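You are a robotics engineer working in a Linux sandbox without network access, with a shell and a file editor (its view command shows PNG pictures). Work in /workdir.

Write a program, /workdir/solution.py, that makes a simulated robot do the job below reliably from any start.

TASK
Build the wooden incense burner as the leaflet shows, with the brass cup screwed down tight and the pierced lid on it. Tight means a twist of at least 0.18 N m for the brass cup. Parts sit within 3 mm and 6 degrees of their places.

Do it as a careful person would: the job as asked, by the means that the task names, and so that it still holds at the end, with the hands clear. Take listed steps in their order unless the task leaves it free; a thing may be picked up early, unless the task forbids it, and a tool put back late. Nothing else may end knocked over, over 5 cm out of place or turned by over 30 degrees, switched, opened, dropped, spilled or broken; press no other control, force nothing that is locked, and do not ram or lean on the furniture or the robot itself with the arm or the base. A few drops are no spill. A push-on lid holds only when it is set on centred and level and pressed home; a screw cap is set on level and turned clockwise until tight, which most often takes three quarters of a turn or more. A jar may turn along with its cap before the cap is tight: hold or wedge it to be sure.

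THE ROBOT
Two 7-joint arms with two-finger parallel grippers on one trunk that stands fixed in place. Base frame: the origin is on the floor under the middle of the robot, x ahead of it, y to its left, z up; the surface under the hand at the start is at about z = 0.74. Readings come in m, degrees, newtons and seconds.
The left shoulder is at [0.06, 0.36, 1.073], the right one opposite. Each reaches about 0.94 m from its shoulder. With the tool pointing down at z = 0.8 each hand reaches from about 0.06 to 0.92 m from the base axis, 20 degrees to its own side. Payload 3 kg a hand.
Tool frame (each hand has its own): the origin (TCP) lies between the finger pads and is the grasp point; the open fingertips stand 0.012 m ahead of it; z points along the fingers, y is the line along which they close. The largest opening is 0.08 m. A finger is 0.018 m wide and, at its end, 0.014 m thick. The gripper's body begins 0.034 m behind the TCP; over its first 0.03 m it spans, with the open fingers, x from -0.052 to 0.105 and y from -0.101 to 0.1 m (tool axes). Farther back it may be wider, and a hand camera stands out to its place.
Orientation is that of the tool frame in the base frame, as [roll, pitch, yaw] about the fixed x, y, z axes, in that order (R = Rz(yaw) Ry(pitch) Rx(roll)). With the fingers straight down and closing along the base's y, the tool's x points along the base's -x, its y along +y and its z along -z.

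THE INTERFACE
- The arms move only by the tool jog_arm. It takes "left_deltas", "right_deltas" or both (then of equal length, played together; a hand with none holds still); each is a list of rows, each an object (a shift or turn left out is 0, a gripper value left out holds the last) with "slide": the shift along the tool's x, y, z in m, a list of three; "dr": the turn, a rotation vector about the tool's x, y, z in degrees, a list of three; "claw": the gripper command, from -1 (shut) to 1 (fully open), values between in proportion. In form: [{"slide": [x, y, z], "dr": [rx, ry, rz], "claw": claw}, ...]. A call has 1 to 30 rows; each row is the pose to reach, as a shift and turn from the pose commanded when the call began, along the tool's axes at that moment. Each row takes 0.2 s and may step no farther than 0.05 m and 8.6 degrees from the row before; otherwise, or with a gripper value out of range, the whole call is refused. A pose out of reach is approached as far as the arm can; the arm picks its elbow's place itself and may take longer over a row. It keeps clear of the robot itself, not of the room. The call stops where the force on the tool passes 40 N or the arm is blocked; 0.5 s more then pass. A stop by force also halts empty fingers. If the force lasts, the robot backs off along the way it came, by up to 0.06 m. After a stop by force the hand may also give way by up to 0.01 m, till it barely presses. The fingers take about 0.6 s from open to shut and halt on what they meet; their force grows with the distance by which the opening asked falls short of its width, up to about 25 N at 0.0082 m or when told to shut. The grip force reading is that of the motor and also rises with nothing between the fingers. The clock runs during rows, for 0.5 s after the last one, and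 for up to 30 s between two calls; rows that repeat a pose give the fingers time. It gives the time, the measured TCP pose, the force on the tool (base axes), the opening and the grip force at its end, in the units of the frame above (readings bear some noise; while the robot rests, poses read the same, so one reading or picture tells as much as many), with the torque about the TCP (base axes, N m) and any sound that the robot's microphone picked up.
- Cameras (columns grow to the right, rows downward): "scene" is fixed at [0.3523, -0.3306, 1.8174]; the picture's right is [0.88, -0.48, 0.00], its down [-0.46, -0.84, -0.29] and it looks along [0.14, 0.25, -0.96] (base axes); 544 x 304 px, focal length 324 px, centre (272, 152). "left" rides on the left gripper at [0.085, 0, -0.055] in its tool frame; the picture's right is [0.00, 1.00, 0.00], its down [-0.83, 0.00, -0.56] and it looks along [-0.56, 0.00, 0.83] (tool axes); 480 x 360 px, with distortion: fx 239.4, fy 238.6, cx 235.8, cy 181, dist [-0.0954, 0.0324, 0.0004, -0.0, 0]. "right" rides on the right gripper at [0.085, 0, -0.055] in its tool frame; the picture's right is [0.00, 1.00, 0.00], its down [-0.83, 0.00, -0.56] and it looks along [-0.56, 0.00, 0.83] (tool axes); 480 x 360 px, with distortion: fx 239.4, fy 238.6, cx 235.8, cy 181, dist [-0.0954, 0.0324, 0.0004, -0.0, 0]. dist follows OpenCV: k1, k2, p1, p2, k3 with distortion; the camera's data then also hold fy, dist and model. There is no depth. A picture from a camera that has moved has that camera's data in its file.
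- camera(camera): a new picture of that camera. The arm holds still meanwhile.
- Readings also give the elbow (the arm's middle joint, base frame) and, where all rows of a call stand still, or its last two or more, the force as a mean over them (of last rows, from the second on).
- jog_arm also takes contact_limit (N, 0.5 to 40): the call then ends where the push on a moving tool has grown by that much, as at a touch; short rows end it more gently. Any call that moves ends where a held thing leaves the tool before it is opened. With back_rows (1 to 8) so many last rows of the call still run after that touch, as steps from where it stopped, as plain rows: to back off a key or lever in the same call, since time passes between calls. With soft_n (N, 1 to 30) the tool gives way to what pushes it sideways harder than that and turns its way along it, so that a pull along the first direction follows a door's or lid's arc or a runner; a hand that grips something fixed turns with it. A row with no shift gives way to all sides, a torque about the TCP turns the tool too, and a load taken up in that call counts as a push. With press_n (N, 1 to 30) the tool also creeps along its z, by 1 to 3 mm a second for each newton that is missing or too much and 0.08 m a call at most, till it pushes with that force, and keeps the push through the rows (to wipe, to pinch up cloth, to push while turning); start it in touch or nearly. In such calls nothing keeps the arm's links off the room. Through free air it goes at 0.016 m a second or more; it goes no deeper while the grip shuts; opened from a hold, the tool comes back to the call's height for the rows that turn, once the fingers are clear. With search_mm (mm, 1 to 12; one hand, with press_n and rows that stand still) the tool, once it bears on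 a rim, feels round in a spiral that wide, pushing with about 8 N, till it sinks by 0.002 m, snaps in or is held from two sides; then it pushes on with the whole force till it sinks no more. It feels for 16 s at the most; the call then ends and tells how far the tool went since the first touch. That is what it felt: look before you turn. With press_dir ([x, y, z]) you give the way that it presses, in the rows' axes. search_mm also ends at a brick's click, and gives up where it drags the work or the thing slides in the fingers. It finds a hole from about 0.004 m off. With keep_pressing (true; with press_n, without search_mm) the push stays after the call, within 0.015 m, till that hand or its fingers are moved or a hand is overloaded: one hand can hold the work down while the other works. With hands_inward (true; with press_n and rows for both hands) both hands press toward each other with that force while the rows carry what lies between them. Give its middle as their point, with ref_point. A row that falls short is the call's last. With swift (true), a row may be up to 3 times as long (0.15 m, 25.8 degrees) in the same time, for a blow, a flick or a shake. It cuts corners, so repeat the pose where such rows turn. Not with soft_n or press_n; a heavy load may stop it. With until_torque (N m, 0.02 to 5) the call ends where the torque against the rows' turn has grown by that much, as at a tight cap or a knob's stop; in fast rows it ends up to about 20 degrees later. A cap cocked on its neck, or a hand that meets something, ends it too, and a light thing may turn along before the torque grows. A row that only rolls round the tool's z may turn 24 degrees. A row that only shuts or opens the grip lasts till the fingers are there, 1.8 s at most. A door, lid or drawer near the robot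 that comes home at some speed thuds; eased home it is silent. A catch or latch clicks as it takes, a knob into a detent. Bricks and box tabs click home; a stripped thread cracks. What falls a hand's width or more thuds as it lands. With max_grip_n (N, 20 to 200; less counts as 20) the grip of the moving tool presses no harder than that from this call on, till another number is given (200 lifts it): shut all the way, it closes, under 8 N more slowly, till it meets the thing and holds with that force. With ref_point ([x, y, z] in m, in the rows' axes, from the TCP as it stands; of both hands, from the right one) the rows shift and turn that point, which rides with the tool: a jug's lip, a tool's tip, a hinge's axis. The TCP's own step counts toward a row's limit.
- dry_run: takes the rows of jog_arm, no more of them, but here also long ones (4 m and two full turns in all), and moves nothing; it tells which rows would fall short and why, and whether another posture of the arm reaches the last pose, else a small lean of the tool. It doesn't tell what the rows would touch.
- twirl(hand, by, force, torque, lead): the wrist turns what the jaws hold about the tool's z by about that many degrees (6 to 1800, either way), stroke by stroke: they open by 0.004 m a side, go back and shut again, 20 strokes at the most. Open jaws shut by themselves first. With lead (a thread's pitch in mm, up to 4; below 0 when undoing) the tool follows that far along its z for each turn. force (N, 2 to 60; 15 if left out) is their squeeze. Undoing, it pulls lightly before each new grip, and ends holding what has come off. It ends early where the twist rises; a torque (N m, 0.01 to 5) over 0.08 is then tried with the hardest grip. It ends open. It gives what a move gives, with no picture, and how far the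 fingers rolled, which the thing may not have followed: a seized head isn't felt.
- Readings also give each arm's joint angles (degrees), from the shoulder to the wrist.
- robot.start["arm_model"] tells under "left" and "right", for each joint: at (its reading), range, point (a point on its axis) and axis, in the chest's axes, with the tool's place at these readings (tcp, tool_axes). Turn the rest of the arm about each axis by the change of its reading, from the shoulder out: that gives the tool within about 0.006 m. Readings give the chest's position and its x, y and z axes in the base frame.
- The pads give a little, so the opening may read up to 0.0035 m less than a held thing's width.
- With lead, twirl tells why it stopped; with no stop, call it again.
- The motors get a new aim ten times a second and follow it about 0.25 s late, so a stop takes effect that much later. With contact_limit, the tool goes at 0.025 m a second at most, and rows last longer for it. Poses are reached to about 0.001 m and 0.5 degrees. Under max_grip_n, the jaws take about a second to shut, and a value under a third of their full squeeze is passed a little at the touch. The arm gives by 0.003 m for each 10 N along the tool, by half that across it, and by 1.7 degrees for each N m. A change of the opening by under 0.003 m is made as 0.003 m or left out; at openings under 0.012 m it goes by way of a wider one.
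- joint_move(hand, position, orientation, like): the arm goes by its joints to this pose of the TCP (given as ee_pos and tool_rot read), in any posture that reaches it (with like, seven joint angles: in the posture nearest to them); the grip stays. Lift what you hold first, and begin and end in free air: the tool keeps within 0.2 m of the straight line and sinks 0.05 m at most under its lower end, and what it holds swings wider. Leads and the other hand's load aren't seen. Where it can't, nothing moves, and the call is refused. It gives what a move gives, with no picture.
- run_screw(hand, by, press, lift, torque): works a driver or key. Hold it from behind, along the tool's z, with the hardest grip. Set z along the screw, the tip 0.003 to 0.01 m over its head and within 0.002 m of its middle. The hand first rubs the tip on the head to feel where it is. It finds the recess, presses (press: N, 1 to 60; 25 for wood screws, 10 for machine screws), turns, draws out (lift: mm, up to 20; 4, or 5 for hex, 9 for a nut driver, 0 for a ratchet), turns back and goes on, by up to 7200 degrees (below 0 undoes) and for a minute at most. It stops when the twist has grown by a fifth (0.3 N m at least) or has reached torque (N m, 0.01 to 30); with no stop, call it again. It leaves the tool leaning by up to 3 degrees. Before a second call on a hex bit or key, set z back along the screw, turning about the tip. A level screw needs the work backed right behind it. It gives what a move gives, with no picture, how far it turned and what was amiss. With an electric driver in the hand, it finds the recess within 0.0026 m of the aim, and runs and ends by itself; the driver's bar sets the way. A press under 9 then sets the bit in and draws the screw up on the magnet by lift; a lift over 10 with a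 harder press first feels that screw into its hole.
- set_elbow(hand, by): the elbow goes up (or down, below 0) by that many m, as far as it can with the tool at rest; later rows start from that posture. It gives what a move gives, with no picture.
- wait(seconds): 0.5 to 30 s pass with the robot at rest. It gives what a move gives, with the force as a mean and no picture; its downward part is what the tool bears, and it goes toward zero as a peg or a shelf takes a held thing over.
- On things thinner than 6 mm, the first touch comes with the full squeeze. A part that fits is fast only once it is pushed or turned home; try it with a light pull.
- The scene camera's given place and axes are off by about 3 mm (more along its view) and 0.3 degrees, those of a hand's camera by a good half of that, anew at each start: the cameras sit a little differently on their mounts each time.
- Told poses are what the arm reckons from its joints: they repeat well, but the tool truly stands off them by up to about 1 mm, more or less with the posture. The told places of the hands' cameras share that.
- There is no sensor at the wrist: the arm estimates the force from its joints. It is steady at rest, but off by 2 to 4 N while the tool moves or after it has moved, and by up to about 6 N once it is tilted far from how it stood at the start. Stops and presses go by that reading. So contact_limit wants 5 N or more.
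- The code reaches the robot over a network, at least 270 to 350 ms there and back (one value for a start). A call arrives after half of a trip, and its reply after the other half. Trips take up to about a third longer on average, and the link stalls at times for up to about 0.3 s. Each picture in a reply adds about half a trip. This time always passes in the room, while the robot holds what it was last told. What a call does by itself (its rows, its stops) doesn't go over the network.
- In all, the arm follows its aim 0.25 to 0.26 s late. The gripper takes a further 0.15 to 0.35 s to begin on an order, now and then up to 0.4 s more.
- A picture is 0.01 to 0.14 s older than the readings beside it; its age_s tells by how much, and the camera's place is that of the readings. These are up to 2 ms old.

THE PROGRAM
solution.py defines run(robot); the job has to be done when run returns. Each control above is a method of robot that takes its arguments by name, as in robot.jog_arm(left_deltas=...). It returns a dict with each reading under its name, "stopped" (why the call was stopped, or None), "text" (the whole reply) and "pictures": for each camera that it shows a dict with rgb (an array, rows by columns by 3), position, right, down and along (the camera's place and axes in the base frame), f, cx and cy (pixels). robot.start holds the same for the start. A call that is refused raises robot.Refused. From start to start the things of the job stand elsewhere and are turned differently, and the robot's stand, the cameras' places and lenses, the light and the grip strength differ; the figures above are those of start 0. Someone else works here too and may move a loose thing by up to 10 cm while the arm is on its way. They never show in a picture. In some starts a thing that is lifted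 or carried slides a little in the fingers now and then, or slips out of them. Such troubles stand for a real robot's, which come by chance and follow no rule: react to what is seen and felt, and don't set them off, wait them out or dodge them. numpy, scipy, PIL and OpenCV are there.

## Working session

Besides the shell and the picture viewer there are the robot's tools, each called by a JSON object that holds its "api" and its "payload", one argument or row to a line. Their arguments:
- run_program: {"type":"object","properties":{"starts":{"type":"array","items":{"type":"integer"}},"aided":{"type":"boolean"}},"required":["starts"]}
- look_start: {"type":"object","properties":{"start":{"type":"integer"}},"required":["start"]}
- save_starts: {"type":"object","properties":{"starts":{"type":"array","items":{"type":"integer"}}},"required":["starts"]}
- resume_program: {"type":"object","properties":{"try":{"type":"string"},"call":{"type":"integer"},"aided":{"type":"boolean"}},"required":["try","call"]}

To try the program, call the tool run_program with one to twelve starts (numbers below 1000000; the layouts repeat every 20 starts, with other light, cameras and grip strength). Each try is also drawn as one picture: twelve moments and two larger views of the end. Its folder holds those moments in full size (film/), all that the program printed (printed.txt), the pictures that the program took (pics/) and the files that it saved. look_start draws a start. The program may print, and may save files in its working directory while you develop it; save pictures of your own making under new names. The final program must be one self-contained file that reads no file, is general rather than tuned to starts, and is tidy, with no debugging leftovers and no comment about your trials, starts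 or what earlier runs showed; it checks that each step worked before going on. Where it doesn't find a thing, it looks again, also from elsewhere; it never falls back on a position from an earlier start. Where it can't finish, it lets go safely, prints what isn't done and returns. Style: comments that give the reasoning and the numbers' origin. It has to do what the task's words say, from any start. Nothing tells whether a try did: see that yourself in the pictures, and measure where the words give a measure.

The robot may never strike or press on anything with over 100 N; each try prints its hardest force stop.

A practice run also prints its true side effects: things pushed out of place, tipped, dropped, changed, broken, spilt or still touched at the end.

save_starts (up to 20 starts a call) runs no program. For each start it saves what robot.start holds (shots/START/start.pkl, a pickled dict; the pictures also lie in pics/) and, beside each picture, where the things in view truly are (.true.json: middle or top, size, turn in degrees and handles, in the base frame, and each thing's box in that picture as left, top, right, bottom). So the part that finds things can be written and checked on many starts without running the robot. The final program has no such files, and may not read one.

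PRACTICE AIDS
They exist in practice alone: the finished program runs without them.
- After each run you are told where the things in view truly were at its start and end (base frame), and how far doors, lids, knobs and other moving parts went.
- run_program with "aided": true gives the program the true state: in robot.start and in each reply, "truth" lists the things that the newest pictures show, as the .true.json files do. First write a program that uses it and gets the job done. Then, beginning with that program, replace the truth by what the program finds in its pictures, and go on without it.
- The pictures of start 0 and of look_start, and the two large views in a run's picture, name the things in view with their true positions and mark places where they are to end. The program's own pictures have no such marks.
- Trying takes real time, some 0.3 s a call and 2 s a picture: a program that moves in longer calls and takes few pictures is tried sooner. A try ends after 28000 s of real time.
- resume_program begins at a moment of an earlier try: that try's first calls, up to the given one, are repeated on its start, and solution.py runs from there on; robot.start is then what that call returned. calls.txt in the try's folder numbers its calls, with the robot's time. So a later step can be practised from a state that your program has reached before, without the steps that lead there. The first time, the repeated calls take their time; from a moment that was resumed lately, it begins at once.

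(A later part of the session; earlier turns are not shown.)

```bash
cd /workdir && cat src/c_*.py
```

```text
# ---------------------------------------------------------------- the hands

class Setback(Exception):
    """A step didn't work out; it is begun again, with a fresh look and a fresh grip."""


class Moved(Setback):
    """A thing isn't where it was seen last; what the hand holds is still held well."""


DOWN = np.diag([-1.0, 1.0, -1.0])
HIGH = 0.30          # TCP height at which the hand passes over the 0.265 m leaflet
REACH = 0.72         # from the shoulder, level; beyond it the fingers barely point down
TOUCH_N = 12         # the force reading jumps by up to 6 N where a move turns back
# By the arm's model, the wrist joint lies so far behind the TCP and so far off the tool's axis.
WRIST_BACK, WRIST_ASIDE = 0.207, 0.088
WRIST_RADIUS = 0.06  # its housing, as the scene camera shows it


def hand_pose(p, yaw, lean=(0, 0, 0)):
    """Fingers down with the camera behind them, then leant (a rotation vector) and yawed."""
    return Pose(p, turn(UP, yaw) @ rotmat(lean) @ DOWN)


def yaw_and_lean(pose):
    yaw = Pose(R=swing(pose.axis, -UP) @ pose.R).yaw
    return yaw, rotvec(turn(UP, -yaw) @ pose.R @ DOWN)


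def hand_boxes(opening):
    """Lower and upper corners, in the tool's frame, of boxes round the half of a hand at +y."""
    y = opening / MM / 2
    return np.array([[(-9, y, -8), (9, y + 15, 12)],             # fingertip
                     [(-10.5, y + 8, -22), (10.5, y + 24, -8)],  # finger
                     [(-10.5, y + 8, -36), (10.5, y + 27, -22)],
                     [(-32, 0, -110), (32, 101, -34)],           # palm
                     [(-52, 0, -260), (52, 50, -45)],            # wrist and its plug
                     [(0, 0, -90), (105, 30, -40)]]) * MM        # camera


def clearance(tool, opening, points):
    """The smallest gap between a hand and the points."""
    low, high = hand_boxes(opening).transpose(1, 0, 2)
    local = tool.inverse()(points[length(points - tool.p) < 0.3])[:, None]
    local[..., 1] = abs(local[..., 1])
    beyond = np.maximum(low - local, local - high)
    return (length(np.maximum(beyond, 0)) + np.minimum(beyond.max(-1), 0)).min(initial=1)


def table_gap(tool, opening):
    """The height of the lowest point of a hand and its wrist."""
    low, high = hand_boxes(opening).transpose(1, 0, 2)
    x, y, z = tool.R[2]
    boxes = np.minimum(low * [x, -abs(y), z], high * [x, -abs(y), z]).sum(1)
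    wrist = -WRIST_BACK * z - WRIST_ASIDE * np.hypot(x, y) - WRIST_RADIUS
    return tool.height + min(boxes.min(), wrist)


class Hand:
    """One arm with its gripper and camera, moved by poses in the base frame."""

    def __init__(self, robot, name):
        self.robot, self.name, self.reply = robot, name, robot.start
        self.side = 1 if name == "left" else -1
        self.shoulder = np.add(self.reply["chest position"],
                               self.reply["arm_model"][name]["point"][0])
        self.aim, self.samples = self.pose, 1
        self.mount_errors = []
        self.view_of(self.reply["pictures"][name])

    def reading(self, key):
        return self.reply[f"{self.name}_{key}"]

    @property
    def pose(self):
        angles = self.reading("tool_rot")
        return Pose(self.reading("ee_pos"), Rotation.from_euler("xyz", angles, True).as_matrix())

    @property
    def width(self):
        return self.reading("grip_width")

    def view_of(self, picture):
        """Any picture of the open fingers high above the table also calibrates the camera."""
        if not self.mount_errors or (self.width > 0.078 and self.pose.height > 0.25):
            self.mount_errors.append(mount_error(View(picture, self.pose, self.width)))
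        return View(picture, self.pose, self.width, np.median(self.mount_errors, axis=0))

    def look(self):
        return self.view_of(self.robot.camera(camera=self.name)["pictures"][self.name])

    def stretch(self, pose):
        return length((pose.p - self.shoulder)[:2])

    def middle_yaw(self, pose):
        """The yaw at which the last joint is in the middle of its range of +-164 degrees."""
        return bearing(pose.p - self.shoulder) - 45 * self.side

    def wrist_turn(self, pose):
        return wrap(yaw_and_lean(pose)[0] - self.middle_yaw(pose))

    def wrist_gap(self, tool, points):
        """The gap between the wrist's housing and the points, to about 30 mm."""
        centre = tool(-UP * WRIST_BACK)
        # The joint's axis is square to the way to the elbow, which is over the shoulder, and the
        # forearm joins it from one side.
        axis = unit(np.cross(tool.axis, self.shoulder + 0.25 * UP - centre))
        joint = centre + WRIST_ASIDE * np.cross(axis, tool.axis)
        gaps = [length(points - end).min(initial=1) for end in (joint, joint + 0.09 * axis)]
        return min(gaps) - WRIST_RADIUS

    def path(self, start, goal, step):
        """A straight way on which the wrist turns through its middle, never past its stop."""
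        a, b = (np.r_[pose.p, self.middle_yaw(pose) + self.wrist_turn(pose), yaw_and_lean(pose)[1]]
                for pose in (start, goal))
        stations = [a, b]
        if abs(b[3] - a[3]) > 45:        # a hand that leans far is righted while it turns
            stations[1:1] = [np.r_[q[:4], 0, 0, 0] for q in (a, b) if length(q[4:]) > 30]
        poses = []
        for a, b in zip(stations, stations[1:]):
            angle = abs(b[3] - a[3]) + length(b[4:] - a[4:])
            count = int(max(length(b[:3] - a[:3]) / step, angle / 8)) + 1    # 8.6 are allowed
            poses += [hand_pose(q[:3], q[3], q[4:]) for q in np.linspace(a, b, count + 1)[1:]]
        return poses

    def rows(self, poses, opening=None):
        claw = {} if opening is None else {"claw": opening / 0.04 - 1}
        steps = [self.aim.inverse() @ pose for pose in poses]
        return {f"{self.name}_deltas": [{"slide": step.p.round(6).tolist(),
                                         "dr": rotvec(step.R).round(4).tolist(), **claw}
                                        for step in steps]}

    def play(self, poses, opening=None, **options):
        """Runs through the poses; tells why it was stopped, or None."""
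        for first in range(0, len(poses), 20):       # no call turns by more than half a circle
            part = poses[first:first + 20]
            self.reply = self.robot.jog_arm(**self.rows(part, opening), **options)
            self.aim, stopped = part[-1], self.reply["stopped"]
            if stopped:
                break
        self.follow_aim(bool(stopped) or "press_n" in options)
        if stopped and "left the tool" in stopped:
            raise Setback("the part slipped out of the fingers")
        return stopped

    def follow_aim(self, loaded):
        """Rows count from the commanded pose, which isn't told: average the readings for it."""
        miss = self.aim.inverse() @ self.pose
        self.samples = 0 if loaded or length(miss.p) > 4 * MM else self.samples + 1
        share = 1 / np.clip(self.samples, 1, 6)
        self.aim = self.aim @ Pose(share * miss.p, rotmat(share * rotvec(miss.R)))

    def follow(self, stations, opening=None, step=0.04, slack=0.0, **options):
        """A move through free air, which has to arrive; a touch within slack of its end does."""
        legs = zip([self.aim, *stations], stations)
        poses = [pose for start, end in legs for pose in self.path(start, end, step)]
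        stopped = self.play(poses, opening, **options)
        if length(self.pose.p - stations[-1].p) >= (slack if stopped else 15 * MM):
            raise Setback(f"the {self.name} hand didn't get through ({stopped or 'out of reach'})")

    def go(self, goal, opening=None, step=0.04):
        self.follow([goal], opening, step)

    def creep(self, goal, slack=0.0):
        self.follow([goal], step=5 * MM, slack=slack, contact_limit=TOUCH_N)

    def feel(self, goal, limit=TOUCH_N):
        """Goes on at 10 mm a second until it touches; tells whether it did."""
        return bool(self.play(self.path(self.aim, goal, 2 * MM), contact_limit=limit))

    def grip(self, opening):
        self.play([self.aim], opening)

    def rise(self, height, aside=(0, 0, 0)):
        """20 mm slowly, as a peg may have to leave its hole; then up and aside."""
        start = self.aim
        if height > start.height + 5 * MM:
            clear = start.at_height(min(height, start.height + 20 * MM))
            away = clear.shifted(aside).at_height(height)
            if self.play(self.path(start, clear, 5 * MM) + self.path(clear, away, 0.025)):
                raise Setback(f"the {self.name} hand is caught")

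    def travel(self, goal, opening=None):
        self.rise(min(goal.height, 0.24))            # above the finished burner, 0.219 m high
        self.go(goal, opening)

    def reaches(self, *goals):
        poses = [self.aim.at_height(max(self.aim.height, goals[0].height))]
        for goal in goals:
            poses += self.path(poses[-1], goal, 0.04)[::-4][::-1]
        return "every row is in reach" in self.robot.dry_run(**self.rows(poses[:30]))["text"]

    def park(self):
        """Beside the work, out of the other arm's way."""
        goal = hand_pose([0.42, 0.5 * self.side, TABLE_Z + HIGH], 0)
        if length(self.pose.p - goal.p) > 0.02:
            self.travel(goal)

    def unwind(self):
        """Leant grips can leave the upper arm swung far round, where it is near its stops."""
        first, _, third, *_ = self.reading("joint angles")
        if max(abs(first), abs(third)) > 100:
            self.park()
            with suppress(self.robot.Refused):       # then it has to do as it is
                self.reply = self.robot.joint_move(
                    hand=self.name, position=self.reading("ee_pos"),
                    orientation=self.reading("tool_rot"),
                    like=self.robot.start[f"{self.name}_joint angles"])
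                self.follow_aim(True)
```

```bash
cd /workdir && cat src/d_*.py
```

```text
# ---------------------------------------------------------------- what stands on the table

# The width of each thing's patch of colour, and the yaws from which a search for it sets out.
SEARCHES = {"burner": (0.11, (0, 30, 60)), "crown": (0.11, (0, 30, 60)),
            "rack": (0.1, (0, 45, 90, 135)), "cup": (0.05, (0,)), "lid": (0.05, (0,)),
            "pillar": (0.03, ())}
# The tilts at which a part that has fallen can come to rest, by itself or leaning on something.
TUMBLED = {"pillar": (0, 90), "crown": (15, 35, 55, 75), "cup": (71, 90, 165, 180),
           "lid": (100, 117)}
LYING, UPSIDE_DOWN = 40, 150         # the tilts from which on a part counts as that
# What a part's lowest point can rest on: the table, a hole in the rack, the rack, the foot.
FLOORS = np.array([0, 16, 26, 56]) * MM


class Table:
    """The things last seen on the table, by name; "burner" is the foot and all that is on it."""

    def __init__(self):
        self.shapes = {name: SHAPES.get(name, SHAPES["foot"]) for name in SEARCHES}
        self.sought = set(SEARCHES)
        self.things = {}
        self.last_seen = {}      # also holds the things that have since been lost from sight
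        self.racked = []         # the pillars that stand in the rack
        self.strays = []         # fallen pillars besides the one among the things
        self.tumbled = set()     # names of parts that may have fallen
        self.white = np.zeros(GRID.shape[:2], bool)
        self.paint = np.zeros(GRID.shape[:2], bool)

    def lookalikes(self, name):
        """The other things of wood or brass, whose pixels might be taken for that part's."""
        things = [thing for other, thing in self.things.items() if other not in ("rack", name)]
        return self.racked + self.strays + things

    def bare_rack(self):
        """The rack without its pillars, as a list that is empty while it is out of sight."""
        return [Thing(SHAPES["bare rack"], thing.pose)
                for name, thing in self.things.items() if name == "rack"]

    def others(self, name=None):
        return self.lookalikes(name) + (self.bare_rack() if name != "rack" else [])

    def may_lean(self, name):
        """Only the crown is large enough for one picture to tell its tilt, to about a degree."""
        return name == "crown" and name in self.tumbled

    def update(self, view, wanted=None, held=()):
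        """Takes in a picture.  The wanted thing is forgotten unless this picture shows it."""
        self.white |= from_above(view, view.white) > 0.5
        self.paint |= from_above(view, view.paint) > 0.5
        before, things = self.things, {}
        # Things of one size and colour compete for a place; the large may hide the small.
        for rivals in (("burner", "crown", "rack"), ("cup", "lid")):
            screens = [*held, *things.values()]
            claims = [(name, thing) for name in rivals if name in self.sought for thing
                      in self.candidates(view, name, before.get(name), name == wanted, screens)]
            for name, thing in sorted(claims, key=lambda claim: -claim[1].score):
                taken = any(length((thing.middle - things[other].middle)[:2])
                            < 0.3 * (SEARCHES[name][0] + SEARCHES[other][0])
                            for other in things if other in rivals)
                if name not in things and not taken:
                    things[name] = thing
        self.things = things
        if "rack" not in things:
            self.racked = []
        for rack in self.bare_rack():
            view.ground = np.maximum(view.paint, convex_mask(view, rack.shape, rack.pose))
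            # From afar some pillars are missed, so they are only counted anew for a reason.
            if (wanted in ("rack", "pillar") and view.share_of(rack) > 0.3 or not self.racked
                    or length(rack.pose.p - before["rack"].pose.p) > 8 * MM):
                self.racked = [pillar for pillar in pillars_in(view, rack, RACK_SEATS, held)
                               if pillar.score > FOUND]
        if "pillar" in self.sought & self.tumbled:
            self.find_strays(view, before.get("pillar"), wanted == "pillar", held)
        self.last_seen.update(things)

    def find_strays(self, view, old, wanted, held):
        """Looks for fallen pillars; of several, the one to be fetched stays the same."""
        earlier, self.strays = self.strays, []
        screens = [*held, *self.others("pillar")]
        if "burner" in self.things:
            top = Thing(SHAPES["foot's top"], self.things["burner"].pose)
            covered = (silhouettes(view, [top, *screens]) != WOOD).astype(np.uint8)
            view.foot_top = cv2.dilate(covered, np.ones((3, 3), np.uint8)) == 0
            view.ground = np.maximum(view.ground, view.foot_top)
        unseen = [stray for stray in earlier if not view.would_show(stray, screens)]
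        strays = distinct(view, self.candidates(view, "pillar", old, wanted, held) + unseen)
        if old:
            strays.sort(key=lambda stray: length(stray.middle - old.middle))
        if strays:
            self.things["pillar"], *self.strays = strays[:4]

    def candidates(self, view, name, old, wanted, screens):
        """The places where a thing may be now; old is where it was, if that is known."""
        width, yaws = SEARCHES[name]
        attitudes = [(yaw, 0) for yaw in yaws]
        if name in self.tumbled:
            attitudes += [(yaw, tilt) for tilt in TUMBLED.get(name, ())
                          for yaw in range(0, 360 if tilt % 180 else 1, 45)]
            if name in ("crown", "pillar"):          # else taken as a piece of what they touch
                screens = [*screens, *self.lookalikes(name)]
        freedom = LOOSE if self.may_lean(name) else ON_TABLE
        found = detect(view, self.shapes[name], width, attitudes, screens, freedom)
        if name == "burner" and name in self.last_seen:
            found = [self.right_way_round(view, thing, screens) for thing in found[:3]]
        if old:
            screens = [*screens, *self.others(name)]
            start = grounded(self.shapes[name], old.pose)
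            found.append(measure(view, start, MEASURED, screens, WIDE))
            if not (wanted or view.would_show(old, screens)):
                found.append(old)
        return [thing for thing in found if thing.score > FOUND]

    def right_way_round(self, view, burner, screens):
        """Of the square foot's four turns: where its pillars show, or else nearest the last."""
        turns = [measure(view, Thing(burner.shape, burner.pose @ Pose(R=turn(UP, angle))),
                         MEASURED, screens, (4, 2)) for angle in (0, 90, 180, 270)]
        yaw = self.last_seen["burner"].pose.yaw
        return max(turns, key=lambda thing: thing.score - abs(wrap(thing.pose.yaw - yaw)) / 2000)

    def refit(self, view, name, others=()):
        """Measures a thing close up that may have turned on the spot; None if it isn't there."""
        old = grounded(self.shapes[name], self.things[name].pose)
        for angle in (0, -12, -24, 12, -36, 24, -48, 36):
            start = Thing(old.shape, old.pose @ Pose(R=turn(UP, angle)))
            seen = measure(view, start, MEASURED, others, WIDE)
            if seen.score > FOUND:
                self.things[name] = self.last_seen[name] = seen
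                return seen
        return None

    def close_up(self, view, name, thing):
        """Measures a loose part just before it is gripped."""
        screens = [other for other in self.others(name) if other is not thing]
        if self.may_lean(name):
            thing = fit([view], thing, LOOSE, screens, WIDE)
        start = grounded(thing.shape, thing.pose)
        seen = measure(view, start, ON_TABLE, screens, WIDE)
        if name != "crown":
            seen.pose = without_spin(seen.pose, start.pose)
        return seen

    def remove(self, name, part):
        """Forgets a part that has been lifted."""
        if part in self.racked:
            self.racked.remove(part)
        else:
            self.things.pop(name, None)

    def put(self, name, pose):
        """Notes a part that has been set down."""
        if name == "pillar" and name in self.things:
            self.strays.append(self.things[name])
        self.tumbled.add(name)
        self.things[name] = Thing(SHAPES[name], pose)

    def pass_over(self, name):
        """Forgets a part that can't be got at; another fallen pillar may take its place."""
        self.things.pop(name, None)
        if name == "pillar" and self.strays:
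            self.things[name] = self.strays.pop()

    def forget_strays(self):
        self.things.pop("pillar", None)
        self.strays = []

    def model_burner(self, shape):
        self.shapes["burner"] = self.last_seen["burner"].shape = shape

    def add_to_burner(self, name, seat):
        self.model_burner(self.shapes["burner"] + SHAPES[name].placed(seat))

    def leaflet(self):
        """Points on its face, which rises from the white patch's front, 30 degrees backward."""
        # White with paint all round it is a gleam, and with none before it, the robot itself.
        behind_paint = np.maximum.accumulate(self.paint) & ~binary_fill_holes(self.paint)
        sheet = (self.white & behind_paint).astype(np.uint8)
        sheet = cv2.morphologyEx(sheet, cv2.MORPH_OPEN, np.ones((2, 5), np.uint8))
        columns = np.flatnonzero(sheet.any(0))
        edge = GRID[sheet.argmax(0)[columns], columns]
        return np.concatenate([edge + [0.55 * h, 0, h] for h in np.arange(0, 0.27, 0.02)])

    def obstacles(self, without=None):
        points = [thing.pose(thing.shape.dots) for thing in self.others() if thing is not without]
        return np.concatenate([self.leaflet(), *points])

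    def tall_obstacles(self):
        """What a low carry could meet, reckoning with an unseen pillar in any of the rack's seats."""
        tops = [(rack.pose @ seat @ END_OVER_END).p
                for rack in self.bare_rack() for seat in RACK_SEATS]
        points = np.vstack([self.obstacles(), *tops])
        return points[points[:, 2] > TABLE_Z + 65 * MM]

    def free_spots(self):
        """Places on the paint, 40 mm apart and well off its edges, and the room round each."""
        bare = cv2.blur(self.paint.astype(np.float32), (31, 31)) > 0.75
        bare &= (GRID[..., 0] > 0.37) & (abs(GRID[..., 1]) < 0.48)
        spots = GRID[::8, ::8][bare[::8, ::8]]
        return zip(spots, KDTree(self.obstacles()[:, :2]).query(spots[:, :2])[0])


def grounded(shape, pose):
    """The thing set exactly on its floor, and exactly upright or lying if it is nearly so.

    That keeps errors from adding up from fit to fit.
    """
    upright = 3 if shape is SHAPES["crown"] else 15
    for axis, slack in ((UP, upright), (unit(pose.axis * [1, 1, 0]), 6), (-UP, 6)):
        if axis @ pose.axis > np.cos(np.radians(slack)):
            pose = Pose(pose.p, swing(pose.axis, axis) @ pose.R)
    gaps = TABLE_Z + FLOORS - pose(shape.corners)[:, 2].min()
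    return Thing(shape, pose.raised(min(gaps, key=abs)))


def pillars_in(view, base, seats, held=()):
    """A pillar fitted to each seat; where there is none, its score stays under 0.1."""
    places = [Thing(SHAPES["pillar"], base.pose @ seat) for seat in seats]
    return [measure(view, place, SEATED, [base, *held, *(p for p in places if p is not place)])
            for place in places]
```

```bash
cd /workdir && sed -n 1,380p src/e_build.py
```

```text
# ---------------------------------------------------------------- ways to grip

# Height and width of the pillar's upper collar, of the cup's wall above the crown's rim and
# of the lid's knob.
HOLDS = {"pillar": (56 * MM, 17 * MM), "cup": (44 * MM, 53 * MM), "lid": (44 * MM, 15 * MM)}
# More holds on a part that lies: where along it (mm), how far askew to either side, the most
# that it is wide there (mm), and how unwelcome the hold is because it is less sure.
LYING_HOLDS = {"pillar": [(56, 0, 17, 40), (56, 35, 30, 60), (35, 90, 70, 70)],
               "cup": [(44, 0, 53, 40), (40, 20, 66, 60)],
               "lid": [(44, 0, 15, 40), (11, 0, 55, 40), (14, 30, 60, 60), (20, 60, 60, 140)]}
# Tilts from which a part that is let go on the table still falls back upright.
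RIGHTS_ITSELF = {"pillar": (0,), "crown": (0,), "cup": (0, 15), "lid": (0, 20, 38)}

# A pose of the tool with the jaws' opening on the way there, how unwelcome it is, the width
# that the jaws should find or the seat that the part should get to, and how far aside of it
# the hand comes down and goes up.
Option = namedtuple("Option", "tool opening penalty width seat aside",
                    defaults=(0, 0, None, np.zeros(3)))


def backed(tool, by):
    return tool @ Pose(-UP * by)


def above(option, height):
    return option.tool.shifted(option.aside).at_height(height)


def difference(a, b):
    """Millimetres plus degrees between two poses."""
    return length(a.p - b.p) / MM + length(rotvec(a.R.T @ b.R))


def room(option, points):
    """The hand's least clearance at an option and on the way to it."""
    tool = option.tool
    away = tool.shifted(option.aside).raised(length(option.aside))
    way = [tool, backed(tool, 0.035), backed(tool, 0.07), tool.raised(0.02), away.raised(0.04),
           away.raised(0.09)]
    return min(clearance(pose, option.opening, points) for pose in way)


def grasp(tool, width, penalty):
    return Option(tool, min(width + 20 * MM, 0.08), penalty, width)


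def grasps(name, pose):
    if name == "crown":
        # The crown is wider than the jaws, so they pinch a wall, which flares by 21.5 degrees.
        return [grasp(pose @ hand_pose(turn(UP, yaw) @ [0, 46.5 * side * MM, 32 * MM], yaw,
                                       (-21.5 * side, 0, 0)), 8 * MM, 0)
                for yaw in range(0, 360, 90) for side in (-1, 1)]
    height, width = HOLDS[name]
    if pose.tilt > UPSIDE_DOWN:
        # Only the cup can stand on its head.  Any nearer its rim, the palm would meet its base.
        return [grasp(hand_pose(pose(UP * 26 * MM), yaw, (0, lean, 0)), width, 45 - lean)
                for yaw in range(0, 360, 15) for lean in (45, 25, 0, -25)]
    if pose.tilt > LYING:
        return lying_grasps(name, pose)
    # Slantwise to the rack, the next pillar is neither in the fingers' nor in the camera's way.
    yaws = (55, 125, 235, 305) if name == "pillar" and pose.height > 0.01 else range(0, 360, 15)
    return [grasp(pose @ hand_pose(UP * height, yaw, (0, lean, 0)), width, abs(lean))
            for yaw in yaws for lean in (0, -22, 22)]


def lying_grasps(name, pose):
    """A hand that leans toward a lying part's top can stand it up by leaning the other way.

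    Where there is no room for that, any other grip at least fetches it out into the open.
    """
    def over(point, yaw, lean):
        tool = hand_pose(point, yaw, (0, lean, 0))
        lowest = abs(tool.R[2]) @ [9, 0, 12] * MM        # the corner of a fingertip
        floor = max(tool.height - width / 2, 0) if name == "pillar" else 0
        return tool.at_height(max(tool.height, floor + lowest + 1.3 * MM))

    height, width = HOLDS[name]
    found = []
    for end in (pose, pose @ END_OVER_END) if name == "pillar" else (pose,):
        yaw = bearing(end.axis)
        found.append(grasp(over(end(UP * height), yaw, 45), width, 0))
        found += [grasp(over(end(UP * along * MM), yaw + skew + about, lean), span * MM,
                        penalty + abs(lean) / 3)
                  for along, angle, span, penalty in LYING_HOLDS[name] for skew in {-angle, angle}
                  for about in (0, 180) for lean in (0, -25, 25, -45, 45)]
    # The part's own body, such as the lid's rim, may be in the palm's way.
    body = pose(SHAPES[name].dots)
    found = [option for option in found if clearance(option.tool, option.opening, body) > MM]
    # Leaving along its own axis, a leant hand can draw a part out from under the crown.
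    return [option._replace(aside=option.tool.axis * [-0.07, -0.07, 0]) for option in found]


# ---------------------------------------------------------------- building

# How far above its seat a part first meets the burner: the pillar's peg, the rod through the
# crown's floor, the rod in the cup's base, the lid's lip.
FIRST_TOUCH = {"pillar": 10 * MM, "crown": 25 * MM, "cup": 6 * MM, "lid": 7.5 * MM}
CUP_OPENING = 63 * MM    # any wider, and a finger beside the mounted cup meets the crown
HOLD_DOWN_N = 9          # so pressed, the burner only turns along at 0.5 N m; unpressed at 0.2
TIGHT_NM = 0.22          # the 0.18 N m asked for, and some to spare
# Hand positions from which the cameras, tipped 15 degrees downward, cover the table.
LOOKOUTS = [(0.45, -0.33), (0.47, -0.08), (0.47, 0.18), (0.62, -0.45), (0.62, -0.2),
            (0.6, 0.05), (0.62, 0.38), (0.38, 0.35), (0.38, -0.2)]


class Builder:
    """Takes the leaflet's steps one by one, and keeps track of what is built and what is held."""

    def __init__(self, robot):
        self.hands = [Hand(robot, "left"), Hand(robot, "right")]
        self.hand = self.hands[1]    # one hand works at a time
        self.table = Table()
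        self.holes = list(PILLAR_SEATS)
        self.later = ["crown", "cup", "screwing", "lid"]     # the leaflet's steps after the pillars
        self.counted = True          # whether it is certain which holes are empty
        self.part = None             # name of the part in the fingers
        self.grip = None             # its pose in the tool's frame
        self.taken = None            # the tool's pose when it was gripped
        self.misses = 0              # how often it has failed to go home
        self.chosen, self.failed = [], []    # the tool pose last chosen; those that led nowhere

    def use(self, hand):
        left, right = self.hands
        (right if hand is left else left).park()
        self.hand = hand

    def hand_for(self, pose):
        if self.hand.stretch(pose) > REACH:
            self.use(min(self.hands, key=lambda hand: hand.stretch(pose)))
        return self.hand

    def lose(self, name):
        """A part isn't where it should be: it may have fallen, even onto the pillars."""
        self.table.tumbled.add(name)
        self.counted = False

    # ------------------------------------------------------------ looking

    def look(self, wanted=None):
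        view = self.hand.look()
        self.table.update(view, wanted, [self.measure_grip(view)] if self.part else [])

    def measure_grip(self, view):
        held = measure_held(view, SHAPES[self.part], self.grip, list(self.table.things.values()))
        log('held', self.part, held, view.tool.inverse() @ held.pose)  #DEV
        if self.hand.width < 2 * MM or held.score < 0.3:
            raise Setback(f"the {self.part} isn't where it should be in the fingers")
        before, self.grip = self.grip, view.tool.inverse() @ held.pose
        # A pillar that leans by 2 degrees wedges in its hole and springs out when it is let go.
        # No picture tells its lean that well, so one that has slid is stood down and taken anew.
        if self.part == "pillar" and length(self.grip.p - before.p) > 3 * MM:
            raise Setback("the pillar has slid in the fingers")
        return held

    def search(self, name, found):
        """Looks from one place after another, the nearest first, until found() holds."""
        places = list(LOOKOUTS)
        if name == "pillar" and "rack" in self.table.things:
            places.append(tuple(self.table.things["rack"].middle[:2]))
        while not found():
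            if not places:
                self.lose(name)
                raise Setback(f"the {name} is nowhere to be seen")
            x, y = min(places, key=lambda xy: length(xy - self.hand.pose.p[:2]))
            places.remove((x, y))
            pose = hand_pose([x, y, TABLE_Z + HIGH], 0, (0, 15, 0))
            if not self.part:
                self.use(self.hands[int(y < 0)])
            if self.hand.stretch(pose) < REACH:
                self.hand.travel(pose, None if self.part else 0.08)
                self.look()

    def find(self, name):
        self.search(name, lambda: name in self.table.things)
        return self.table.things[name]

    def look_at(self, point, side):
        """A picture of a point from within easy reach, with the wrist turned by side degrees."""
        spot = Pose(point).at_height(self.carry_height() + 0.07)
        hand = self.hand_for(spot)
        stretch, outward = hand.stretch(spot), unit((spot.p - hand.shoulder) * [1, 1, 0])
        spot = spot.shifted(outward * (np.clip(stretch, 0.42, 0.68) - stretch))
        tool = hand_pose(spot.p, hand.middle_yaw(spot) + side * hand.side)
        hand.travel(tool @ Pose([0.04, 0, 0]), 0.08)
        return hand.look()

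    def pin_down(self, name):
        """One picture doesn't tell if a fallen part lies on the table or higher up; three do."""
        table = self.table
        point, views, sightings = table.things[name].middle, [], []
        for side in (-40, 20, 80):
            views.append(self.look_at(point, side))
            table.update(views[-1], name)
            seen = table.things.get(name)
            if seen and length(seen.middle - point) < 0.07:
                sightings.append((views[-1].pose.p, seen))
        if not sightings:
            raise Moved(f"the {name} isn't where it seemed to be")
        pose = triangulate(views, sightings, table.lookalikes(name), table.others(name))
        if name == "pillar" and pose.tilt > 90:
            pose = pose @ END_OVER_END
        table.things[name] = grounded(SHAPES[name], pose)
        log('pinned', pose, (pose(SHAPES[name].middle) / MM).round(1), table.things[name])  #DEV

    def loose(self, name):
        """The known parts of that name that wait, in the order in which to take them."""
        strays = [thing for other, thing in self.table.things.items() if other == name]
        if name != "pillar":
            return strays
        burner = self.table.last_seen["burner"]
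        racked = sorted(self.table.racked, key=lambda part: length(part.middle - burner.middle))
        # A stray comes first, unless it lies so near the rack's pillars that they are in the way.
        hemmed_in = any(stray.pose.tilt > LYING and length(stray.middle - part.middle) < 0.08
                        for stray in strays for part in racked)
        return racked + strays if hemmed_in else strays + racked

    # ------------------------------------------------------------ choosing the hand's pose

    def carry_height(self):
        """The height at which a held part's underside clears the burner, with room to slide."""
        return self.table.shapes["burner"].corners[:, 2].max() + 25 * MM

    def cost(self, option, points):
        """How unwelcome an option is, counted like millimetres of missing room."""
        hand, tool = self.hand, option.tool
        wrist = hand.wrist_turn(tool)
        gap = room(option, points) if abs(wrist) < 135 else 0
        if gap <= 0:
            return np.inf
        # The elbow nears its stops unless the wrist is 0.4 to 0.72 m from the shoulder.
        strain = abs(length(backed(tool, WRIST_BACK).p - hand.shoulder) - 0.56) - 0.16
        failures = sum(difference(tool, failed) < 20 for failed in self.failed)
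        # A far turn of the wrist takes the whole arm round with it, the more the hand leans.
        wound = abs(wrist - 25 * hand.side) / 25 * max(1, angle_between(tool.axis, -UP) / 8 - 2)
        cramped = 60 * ramp(hand.wrist_gap(tool, points), 0.03, 0)
        return (option.penalty - min(gap / MM, 20) + wound + cramped + 200 * max(strain, 0)
                + 30 * failures)

    def choose(self, options, height, without=None):
        """The best option that the hand can get to, down from that height; or None."""
        points = self.table.obstacles(without)
        ranked = sorted(((self.cost(option, points), option) for option in options),
                        key=lambda entry: entry[0])
        for cost, option in ranked[:40]:
            tool = option.tool
            if cost < np.inf and self.hand.reaches(above(option, height), backed(tool, 0.07), tool):
                log('choose', self.hand.name, round(cost, 1), round(self.hand.wrist_turn(option.tool)), option.tool, sum(c < np.inf for c, _ in ranked))  #DEV
                self.chosen = [tool]
                return option
        log('no choice', self.hand.name, sum(c < np.inf for c, _ in ranked))  #DEV
        return None

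    # ------------------------------------------------------------ picking up, setting down

    def fetch(self, name):
        """Takes a part; one that doesn't stand upright is first stood on the table."""
        for _ in range(4):
            if self.pick(name).pose.tilt < 2:
                return
            self.set_down()
        raise Setback(f"the {name} won't stand")

    def pick(self, name):
        """Grips a part and lifts it; gives the part as it stood."""
        thing, option = self.hover_over(name)
        racked = thing in self.table.racked
        thing, option = self.close_in(name, thing, option)
        hand = self.hand
        hand.creep(option.tool)
        hand.grip(0)
        log('grip', name, hand.width, hand.pose.inverse() @ thing.pose)  #DEV
        lying = thing.pose.tilt > LYING and name != "crown"
        least = 4 * MM if lying else option.width - 6 * MM           # the pads give
        if not least < hand.width < option.width + 2 * MM:
            self.let_go(option.opening)
            self.table.tumbled.add(name)
            raise Setback(f"the fingers didn't close on the {name}")
        grip = hand.pose.inverse() @ thing.pose
        if lying and hand.width < 20 * MM:                           # it now lies along the pads
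            grip = Pose(R=swing(grip.axis, grip.axis * [1, 0, 1])) @ grip
        if name == "pillar" and grip.inverse().p[2] < 35 * MM:
            grip = grip @ END_OVER_END
        self.part, self.grip, self.taken = name, grip, hand.pose
        self.table.remove(name, thing)
        # Soon away from over the rack, where a falling pillar would knock the others about.
        hand.rise(self.carry_height() + 55 * MM, (-0.06, 0, 0) if racked else option.aside)
        return thing

    def hover_over(self, name):
        """Goes above a part and looks; follows it if someone has moved it meanwhile."""
        self.find("burner")
        self.search(name, lambda: self.loose(name))
        height = self.carry_height() + 30 * MM
        for _ in range(4):
            known = self.table.things.get(name)
            fallen = known and name != "crown" and (name == "pillar" or known.pose.tilt > LYING)
            if fallen:
                self.pin_down(name)
            thing, option = self.choose_grasp(name, height)
            self.hand.travel(above(option, height), option.opening)
            if fallen and thing not in self.table.racked:
                return thing, option
            self.look("rack" if thing in self.table.racked else name)
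            expected = thing.middle
            thing = min(self.loose(name), key=lambda p: length(p.middle - expected), default=None)
            if thing is None:
                break
            shift = (thing.middle - expected) * [1, 1, 0]
            option = option._replace(tool=option.tool.shifted(shift))
            if length(shift) < 8 * MM and room(option, self.table.obstacles(thing)) > 0:
                return thing, option
        raise Moved(f"the {name} isn't where it was")

    def choose_grasp(self, name, height):
        """Best with the hand that reaches both the part and the burner with ease."""
        for thing in self.loose(name):
            ends = thing.pose, self.table.last_seen["burner"].pose
            for hand in sorted(self.hands, key=lambda hand: max(map(hand.stretch, ends))):
                self.use(hand)
                option = self.choose(grasps(name, thing.pose), height, thing)
                if option:
                    return thing, option
        self.table.things.pop(name, None)
        raise Setback(f"neither hand has a free way to the {name}")

    def close_in(self, name, thing, option):
        """A last look from 35 mm before the grip; gives the part and the grip as seen there."""
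        self.hand.go(backed(option.tool, 70 * MM))
        self.hand.creep(backed(option.tool, 35 * MM))
        seen = self.table.close_up(self.hand.look(), name, thing)
        log('close', name, seen)  #DEV
        if seen.score < FOUND or length(seen.middle - thing.middle) > 8 * MM:
            raise Moved(f"the {name} isn't where it was")
        nearest = min(grasps(name, seen.pose), key=lambda new: difference(new.tool, option.tool))
        if difference(nearest.tool, option.tool) > 25:
            raise Moved(f"the {name} has turned")
        self.hand.go(backed(nearest.tool, 30 * MM))
        return seen, nearest

    def release_opening(self):
        return min(self.hand.width + 11 * MM, 0.08)

    def let_go(self, opening):
        self.part = None
        self.hand.grip(opening)
        self.hand.go(backed(self.hand.aim, 40 * MM), step=10 * MM)

    def resting_places(self):
        """A spread of good spots for the held part, each with how unwelcome it is."""
        def within_reach(hand, spot):
            return REACH / 2 < hand.stretch(Pose(spot)) < REACH

        burner = self.table.last_seen["burner"].pose
        builders = [hand for hand in self.hands if hand.stretch(burner) < REACH]
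        radius = length(SHAPES[self.part].corners[:, :2]).max()
        places = []
        for spot, gap in self.table.free_spots():
            if gap > radius + 25 * MM and within_reach(self.hand, spot):
                cramped = max(0.11 - gap, 0) / MM        # the hand needs 0.11 m to grip at any yaw
                handy = any(within_reach(hand, spot) for hand in builders)
                way = length((spot - self.hand.pose.p)[:2])
                places.append((spot, cramped + 20 * way + 60 * (not handy)))
        return sorted(places, key=lambda place: place[1])[:60:2]

    def ways_to_set_down(self, lean):
        """Poses of the hand, at that lean, in which the held part just touches a free spot."""
        corners = self.grip(SHAPES[self.part].corners)
        for spot, penalty in self.resting_places():
            outward = unit((spot - self.hand.shoulder) * [1, 1, 0])
            for yaw in range(0, 360, 30):
                tool = hand_pose(spot, yaw, lean)
                # Leaning outward, away from the shoulder, is what the wrist does best.
                yield Option(tool.raised(TABLE_Z - tool(corners)[:, 2].min()),
                             self.release_opening(), penalty - 10 * tool.axis @ outward)

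    def choose_set_down(self, height):
        """Upright, or tilted no more than it recovers from; else where it can be stood up next."""
        lean = yaw_and_lean(self.grip.inverse())[1]
        for slack in RIGHTS_ITSELF[self.part]:
            eased = lean - unit(lean) * min(slack, length(lean))
```

```bash
cd /workdir && sed -n 381,730p src/e_build.py
```

```text
            option = self.choose(self.ways_to_set_down(eased), height)
            if option:
                return option
        points = self.table.obstacles()
        options = []
        lean = yaw_and_lean(self.taken)[1]
        if (self.taken @ self.grip).tilt > UPSIDE_DOWN:
            lean = (0, -30, 0)                           # onto its side, as far as the camera lets
        for option in self.ways_to_set_down(lean):
            next_grasp = grasps(self.part, option.tool @ self.grip)[0]
            options.append(option._replace(penalty=option.penalty + self.cost(next_grasp, points)))
        return self.choose(options, height)

    def set_down(self):
        """Puts the held part on a free spot of the table and looks how it stands."""
        hand, name = self.hand, self.part
        height = self.carry_height() + 55 * MM
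        hand.rise(height)
        option = self.choose_set_down(height)
        if not option:
            raise Setback(f"there is no room to set the {name} down")
        hand.go(option.tool.at_height(height), step=0.03)
        hand.go(option.tool.raised(30 * MM))             # it may have slid down by that much
        hand.feel(option.tool.raised(-1.5 * MM), 8)
        log('down', hand.pose, hand.reading('wrist_force'), hand.reply['stopped'])  #DEV
        self.table.tumbled.add(name)
        self.table.things[name] = Thing(SHAPES[name], option.tool @ self.grip)
        self.let_go(option.opening)
        hand.travel(hand_pose(option.tool.at_height(height).p, yaw_and_lean(option.tool)[0]))
        self.look(name)
        hand.unwind()

    # ------------------------------------------------------------ joining

    def hover_at(self, seat):
        """Carries the part over a seat and looks; gives the seat, turned as suits the hand."""
        yaws = range(0, 360, 90) if self.part == "crown" else np.arange(22.5, 360, 45)
        seats = [seat @ Pose(R=turn(UP, yaw)) for yaw in yaws]
        if self.part != "crown":
            self.grip = without_spin(self.grip, Pose(R=DOWN))
        for _ in range(4):
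            hold = self.grip.inverse()
            height = self.carry_height() + hold.p[2]
            self.hand.rise(height)
            pose = self.find("burner").pose
            option = self.choose([Option(pose @ seat @ hold, self.release_opening(), seat=seat)
                                  for seat in seats], height)
            if not option:
                raise Setback(f"held like this, the {self.part} can't be brought to its seat")
            self.hand.go(option.tool.at_height(height), step=0.03)
            self.look("burner")
            if "burner" in self.table.things:
                moved = (pose @ seat).inverse() @ self.table.things["burner"].pose @ seat
                slid = length(self.grip.inverse().p - hold.p)
                if length(moved.p) < 8 * MM and abs(wrap(moved.yaw)) < 5 and slid < 5 * MM:
                    return option.seat
        raise Moved("the burner isn't where it was")

    def compare(self, seat):
        """The held part's pose and that of its seat, both from one new picture."""
        view = self.hand.look()
        held = self.measure_grip(view)
        seen = self.table.refit(view, "burner", [held])
        if not seen:
            raise Moved("the burner isn't where it was")
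        # The burner stands level, whatever slight tilt its fit has taken on.
        goal = Pose((seen.pose @ seat).p, turn(UP, seen.pose.yaw) @ seat.R)
        log('compare', seen, 'off', ((held.pose.p - goal.p) @ view.tool.R / MM).round(1))  #DEV
        return held.pose, goal if self.part == "crown" else without_spin(goal, held.pose)

    def align(self, seat):
        """Centres the part 5 mm above its first touch; gives the way down to its seat."""
        gap = FIRST_TOUCH[self.part] + 5 * MM
        self.hand.creep((self.table.things["burner"].pose @ seat).raised(gap) @ self.grip.inverse())
        # After a miss, aim 0.8 mm aside, another way each time, in case the picture misleads.
        aside = turn(UP, 137 * self.misses)[0] * 0.8 * MM * (self.misses > 1)
        for _ in range(6):
            held, goal = self.compare(seat)
            shift, angles = goal.raised(gap).p + aside - held.p, rotvec(goal.R @ held.R.T)
            if length(shift[:2]) < 0.6 * MM and length(angles) < 0.7:
                return gap - shift[2]
            if length(shift[:2]) > 12 * MM:
                raise Moved("the burner isn't where it was")
            # The joints stick by about 0.5 mm and then overshoot, so go only most of the way.
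            nudge = Pose(held.p + 0.8 * shift, rotmat(0.8 * angles) @ held.R) @ held.inverse()
            self.hand.go(nudge @ self.hand.aim, step=5 * MM)
        return gap - 0.2 * shift[2]

    def push_down(self, way):
        # The lid's blunt lip sticks on the cup's rim if it is 1 mm off; while it turns, it slides
        # in from 2 mm off.  Clockwise, so that it can't loosen the cup.
        spin = turn(UP, -45 if self.part == "lid" else 0)
        aim = self.hand.aim
        centre = aim(self.grip.p)
        self.hand.feel(Pose(centre, spin).raised(-way) @ aim.shifted(-centre))

    def join(self, seat):
        """Sets the held part into its seat and sees that it is home; keeps hold of it."""
        hand = self.hand
        seat = self.hover_at(seat)
        way = self.align(seat)
        before = self.grip
        for _ in range(2):                           # a brush on the way can end a push early
            self.push_down(way + 3 * MM)             # 3 mm past the seat make a push of 10 N
            log('push', hand.reading('wrist_force'), hand.reply['stopped'])  #DEV
            held, goal = self.compare(seat)
            way = held.height - goal.height
            centred = length((held.p - goal.p)[:2]) < 3 * MM and held.tilt < 4
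            if way < 1.9 * MM or not centred:
                break
        if way >= 1.9 * MM or not centred:
            self.misses += 1
            raise Setback(f"the {self.part} didn't go home")
        self.misses = 0
        # If the seat has drawn the part's lower end aside, the hand follows to right it.
        drawn = hand.aim.R @ (self.grip.p - before.p) * [1, 1, 0]
        if length(drawn) > 0.8 * MM:
            hand.go(hand.aim.shifted(drawn))
            self.compare(seat)  #DEV

    # ------------------------------------------------------------ checking

    def inspect(self, sides, extra=None):
        """Pictures of the burner, each with its fit; extra is a shape that may stand on it.

        A side is a turn of the wrist, or None for a picture from where the hand is.
        """
        for side in sides:
            pose = self.find("burner").pose
            view = self.hand.look() if side is None else self.look_at(pose.p, side)
            burner = self.table.refit(view, "burner", [Thing(extra, pose)] if extra else [])
            if burner:
                yield view, burner
            else:
                self.table.update(view, "burner")

    def sits(self, name, seat, sides=(None, 50, -10, 20)):
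        """Whether a part is seen in its seat; in doubt, the hand looks from other sides too."""
        for view, burner in self.inspect(sides, SHAPES[name].placed(seat)):
            goal = burner.pose @ seat
            part = fit([view], Thing(SHAPES[name], goal), SEATED, [burner])
            log('sits', name, burner, part, 'off', ((part.pose.p - goal.p) @ view.tool.R / MM).round(1), round(shows_through(view, burner, part), 2))  #DEV
            # The lid's outline also fits the open cup, but then the cup's inside shows through.
            least = max(0.4, shows_through(view, burner, part) + 0.15)
            if part.score > least and length(part.pose.p - goal.p) < 2.5 * MM:
                return True
        return False

    def confirm(self, name, seat):
        if not self.sits(name, seat):
            self.lose(name)
            raise Setback(f"the {name} didn't stay in its seat")

    def count_pillars(self):
        """Sees which holes are empty: whatever falls on a pillar can knock it out."""
        self.table.model_burner(SHAPES["uncounted foot"])
        scores = []
        for view, foot in self.inspect((20, -20, 60)):
            pillars = pillars_in(view, Thing(SHAPES["foot"], foot.pose), PILLAR_SEATS)
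            scores.append([pillar.score for pillar in pillars])
            log('count', foot, np.round(scores[-1], 2))  #DEV
            holes = [seat for seat, best in zip(PILLAR_SEATS, np.max(scores, 0)) if best < 0.25]
            if holes == self.holes:
                break
            self.table.tumbled.add("pillar")
        if not scores:
            raise Moved("the burner isn't where it was")
        self.holes, self.counted = holes, True
        filled = [SHAPES["pillar"].placed(seat) for seat in PILLAR_SEATS if seat not in holes]
        self.table.model_burner(sum(filled, SHAPES["foot"]))

    # ------------------------------------------------------------ screwing

    def twist(self, angle):
        """Turns the cup clockwise, pressing down; gives the torque against the turn."""
        hand = self.hand
        steps = np.linspace(0, -angle, int(np.ceil(angle / 8)) + 1)[1:]
        poses = [Pose(hand.aim.p, turn(UP, step) @ hand.aim.R) for step in steps]
        stopped = hand.play(poses, press_n=HOLD_DOWN_N)
        if stopped:
            raise Setback(f"the cup couldn't be turned ({stopped})")
        return hand.reading("moment")[2]

    def stroke_start(self):
        """The grip on the mounted cup, with the wrist wound back for a stroke of 240 degrees."""
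        centre = self.find("burner").pose.at_height(SCREWED_DOWN.p[2] + 46 * MM)
        return hand_pose(centre.p, self.hand_for(centre).middle_yaw(centre) + 122)

    def look_at_cup(self):
        """Goes above the start of a stroke and measures the burner, following it if it moves."""
        for _ in range(4):
            tool = self.stroke_start()
            self.hand.travel(tool.raised(45 * MM), CUP_OPENING)
            view = self.hand.look()
            cup = Thing(SHAPES["cup"], self.table.things["burner"].pose @ SCREWED_DOWN)
            burner = self.table.refit(view, "burner", [cup])
            if not burner:
                self.table.update(view, "burner")
            elif length((burner.pose.p - tool.p)[:2]) < 8 * MM:
                return
        raise Moved("the burner isn't where it was")

    def grip_mounted_cup(self):
        tool = self.stroke_start()
        self.hand.travel(tool.raised(28 * MM), CUP_OPENING)
        self.hand.creep(tool)
        self.hand.grip(0)
        if abs(self.hand.width - HOLDS["cup"][1]) > 7 * MM:
            raise Setback("the fingers didn't close on the cup")

    def stroke(self, free, step):
        """Turns the gripped cup in steps as far as the wrist goes; tells whether it resisted.

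        free collects the torque readings while it turns freely, which give their zero.
        """
        hand = self.hand
        lowest = hand.pose.height - 4 * MM           # the fingers may slide down toward the crown
        while hand.wrist_turn(hand.pose) > -105 and hand.pose.height > lowest:
            torque = self.twist(step)
            log('tw', len(free), torque, hand.pose, hand.reading('wrist_force'))  #DEV
            # One reading is off by up to 0.25 N m, so the mean of eight has to bear it out.
            enough = TIGHT_NM + (np.median(free) if len(free) > 5 else 0.2)
            if torque < enough:
                free.append(torque)
                continue
            checks = [self.twist(2) for _ in range(8)]
            log('checks', round(enough, 2), checks)  #DEV
            if np.mean(checks) > enough:
                return True
        return False

    def tighten(self):
        """Turns until the cup is felt to resist and is seen to drag the burner round with it.

        If the burner stands too firmly for that, it has to resist in two strokes running.
        """
        free, resisted = [], 0
        self.look_at_cup()
        for _ in range(14):                          # twice the thread's four turns
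            self.grip_mounted_cup()
            yaw = self.table.things["burner"].pose.yaw
            # Small steps once it has resisted, so as not to drag the burner far round.
            resisted = resisted + 1 if self.stroke(free, 4 if resisted else 16) else 0
            self.hand.grip(CUP_OPENING)
            self.look_at_cup()
            dragged = wrap(yaw - self.table.last_seen["burner"].pose.yaw, 90)
            log('dragged', dragged, resisted)  #DEV
            if resisted and (abs(dragged) > 3 or resisted > 1):
                self.confirm("cup", SCREWED_DOWN)
                self.table.add_to_burner("cup", SCREWED_DOWN)
                return
        raise Setback("the cup doesn't get tight")

    # ------------------------------------------------------------ the leaflet's steps

    def put_on(self, name):
        """Fetches a part, joins it to the burner and lets go; gives its seat."""
        if not self.part:
            self.fetch(name)
        # The far holes first, so that no pillar stands between the camera and the next.
        pose = self.table.last_seen["burner"].pose
        seat = SEATS.get(name) or max(self.holes, key=lambda hole: self.hand.stretch(pose @ hole))
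        self.join(seat)
        self.let_go(min(self.release_opening(), CUP_OPENING))
        self.confirm(name, seat)
        return seat

    def add_pillar(self):
        seat = self.put_on("pillar")
        self.table.add_to_burner("pillar", seat)
        self.holes.remove(seat)
        self.counted = bool(self.holes)              # count them once more before the crown

    def add(self, name):
        # A part that got lost right over the burner may have dropped into its seat.
        missing = name in self.table.tumbled and not (self.part or self.loose(name))
        if not (missing and self.sits(name, SEATS[name], (20,))):
            self.put_on(name)
        if name != "cup":
            self.table.add_to_burner(name, SEATS[name])

    def todo(self):
        return ["pillar"] * len(self.holes) + self.later

    def advance(self):
        """Does the next step."""
        if not self.counted and "crown" in self.later:
            self.count_pillars()
        self.table.sought = {"burner", "rack", *self.todo()}
        if self.holes:
            self.add_pillar()
        elif self.later[0] == "screwing":
            self.tighten()
            self.later.pop(0)
        else:
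            self.add(self.later[0])
            self.later.pop(0)

    def back_off(self, keep_hold):
        """After a setback: up and clear of everything, and what is held goes on the table."""
        hand = self.hand
        if self.part:
            hand.grip(0)
            if hand.width < 2 * MM:
                self.lose(self.part)
                self.part = None
        if not self.part:
            hand.grip(self.release_opening())
        hand.rise(self.carry_height() + 60 * MM)
        if not self.part:
            self.look()
            hand.unwind()
        elif not keep_hold:
            self.set_down()

    def insist(self, step, *arguments):
        """Tries a step until it works, ten times at the most."""
        setback, self.failed = None, []
        for _ in range(10):
            try:
                if setback:
                    self.back_off(isinstance(setback, Moved))
                step(*arguments)
                return True
            except (Setback, self.hand.robot.Refused) as reason:
                print(f"Setback: {reason}.")
                setback = reason
                self.failed += self.chosen
        return False

    def survey(self):
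        self.search("whole kit", lambda: set(SEARCHES) - {"pillar"} <= set(self.table.things))

    def build(self):
        """Gives the steps that are not done."""
        going = self.insist(self.survey) or "burner" in self.table.last_seen
        for _ in range(16):                          # eight steps, and pillars that are knocked out
            if going and self.todo():
                going = self.insist(self.advance)
        if not going:
            self.insist(self.back_off, False)
        self.insist(self.hand.park)
        return self.todo()


def run(robot):
    todo = Builder(robot).build()
    print(f"Not done: {', '.join(todo)}." if todo else "The incense burner is built.")
```

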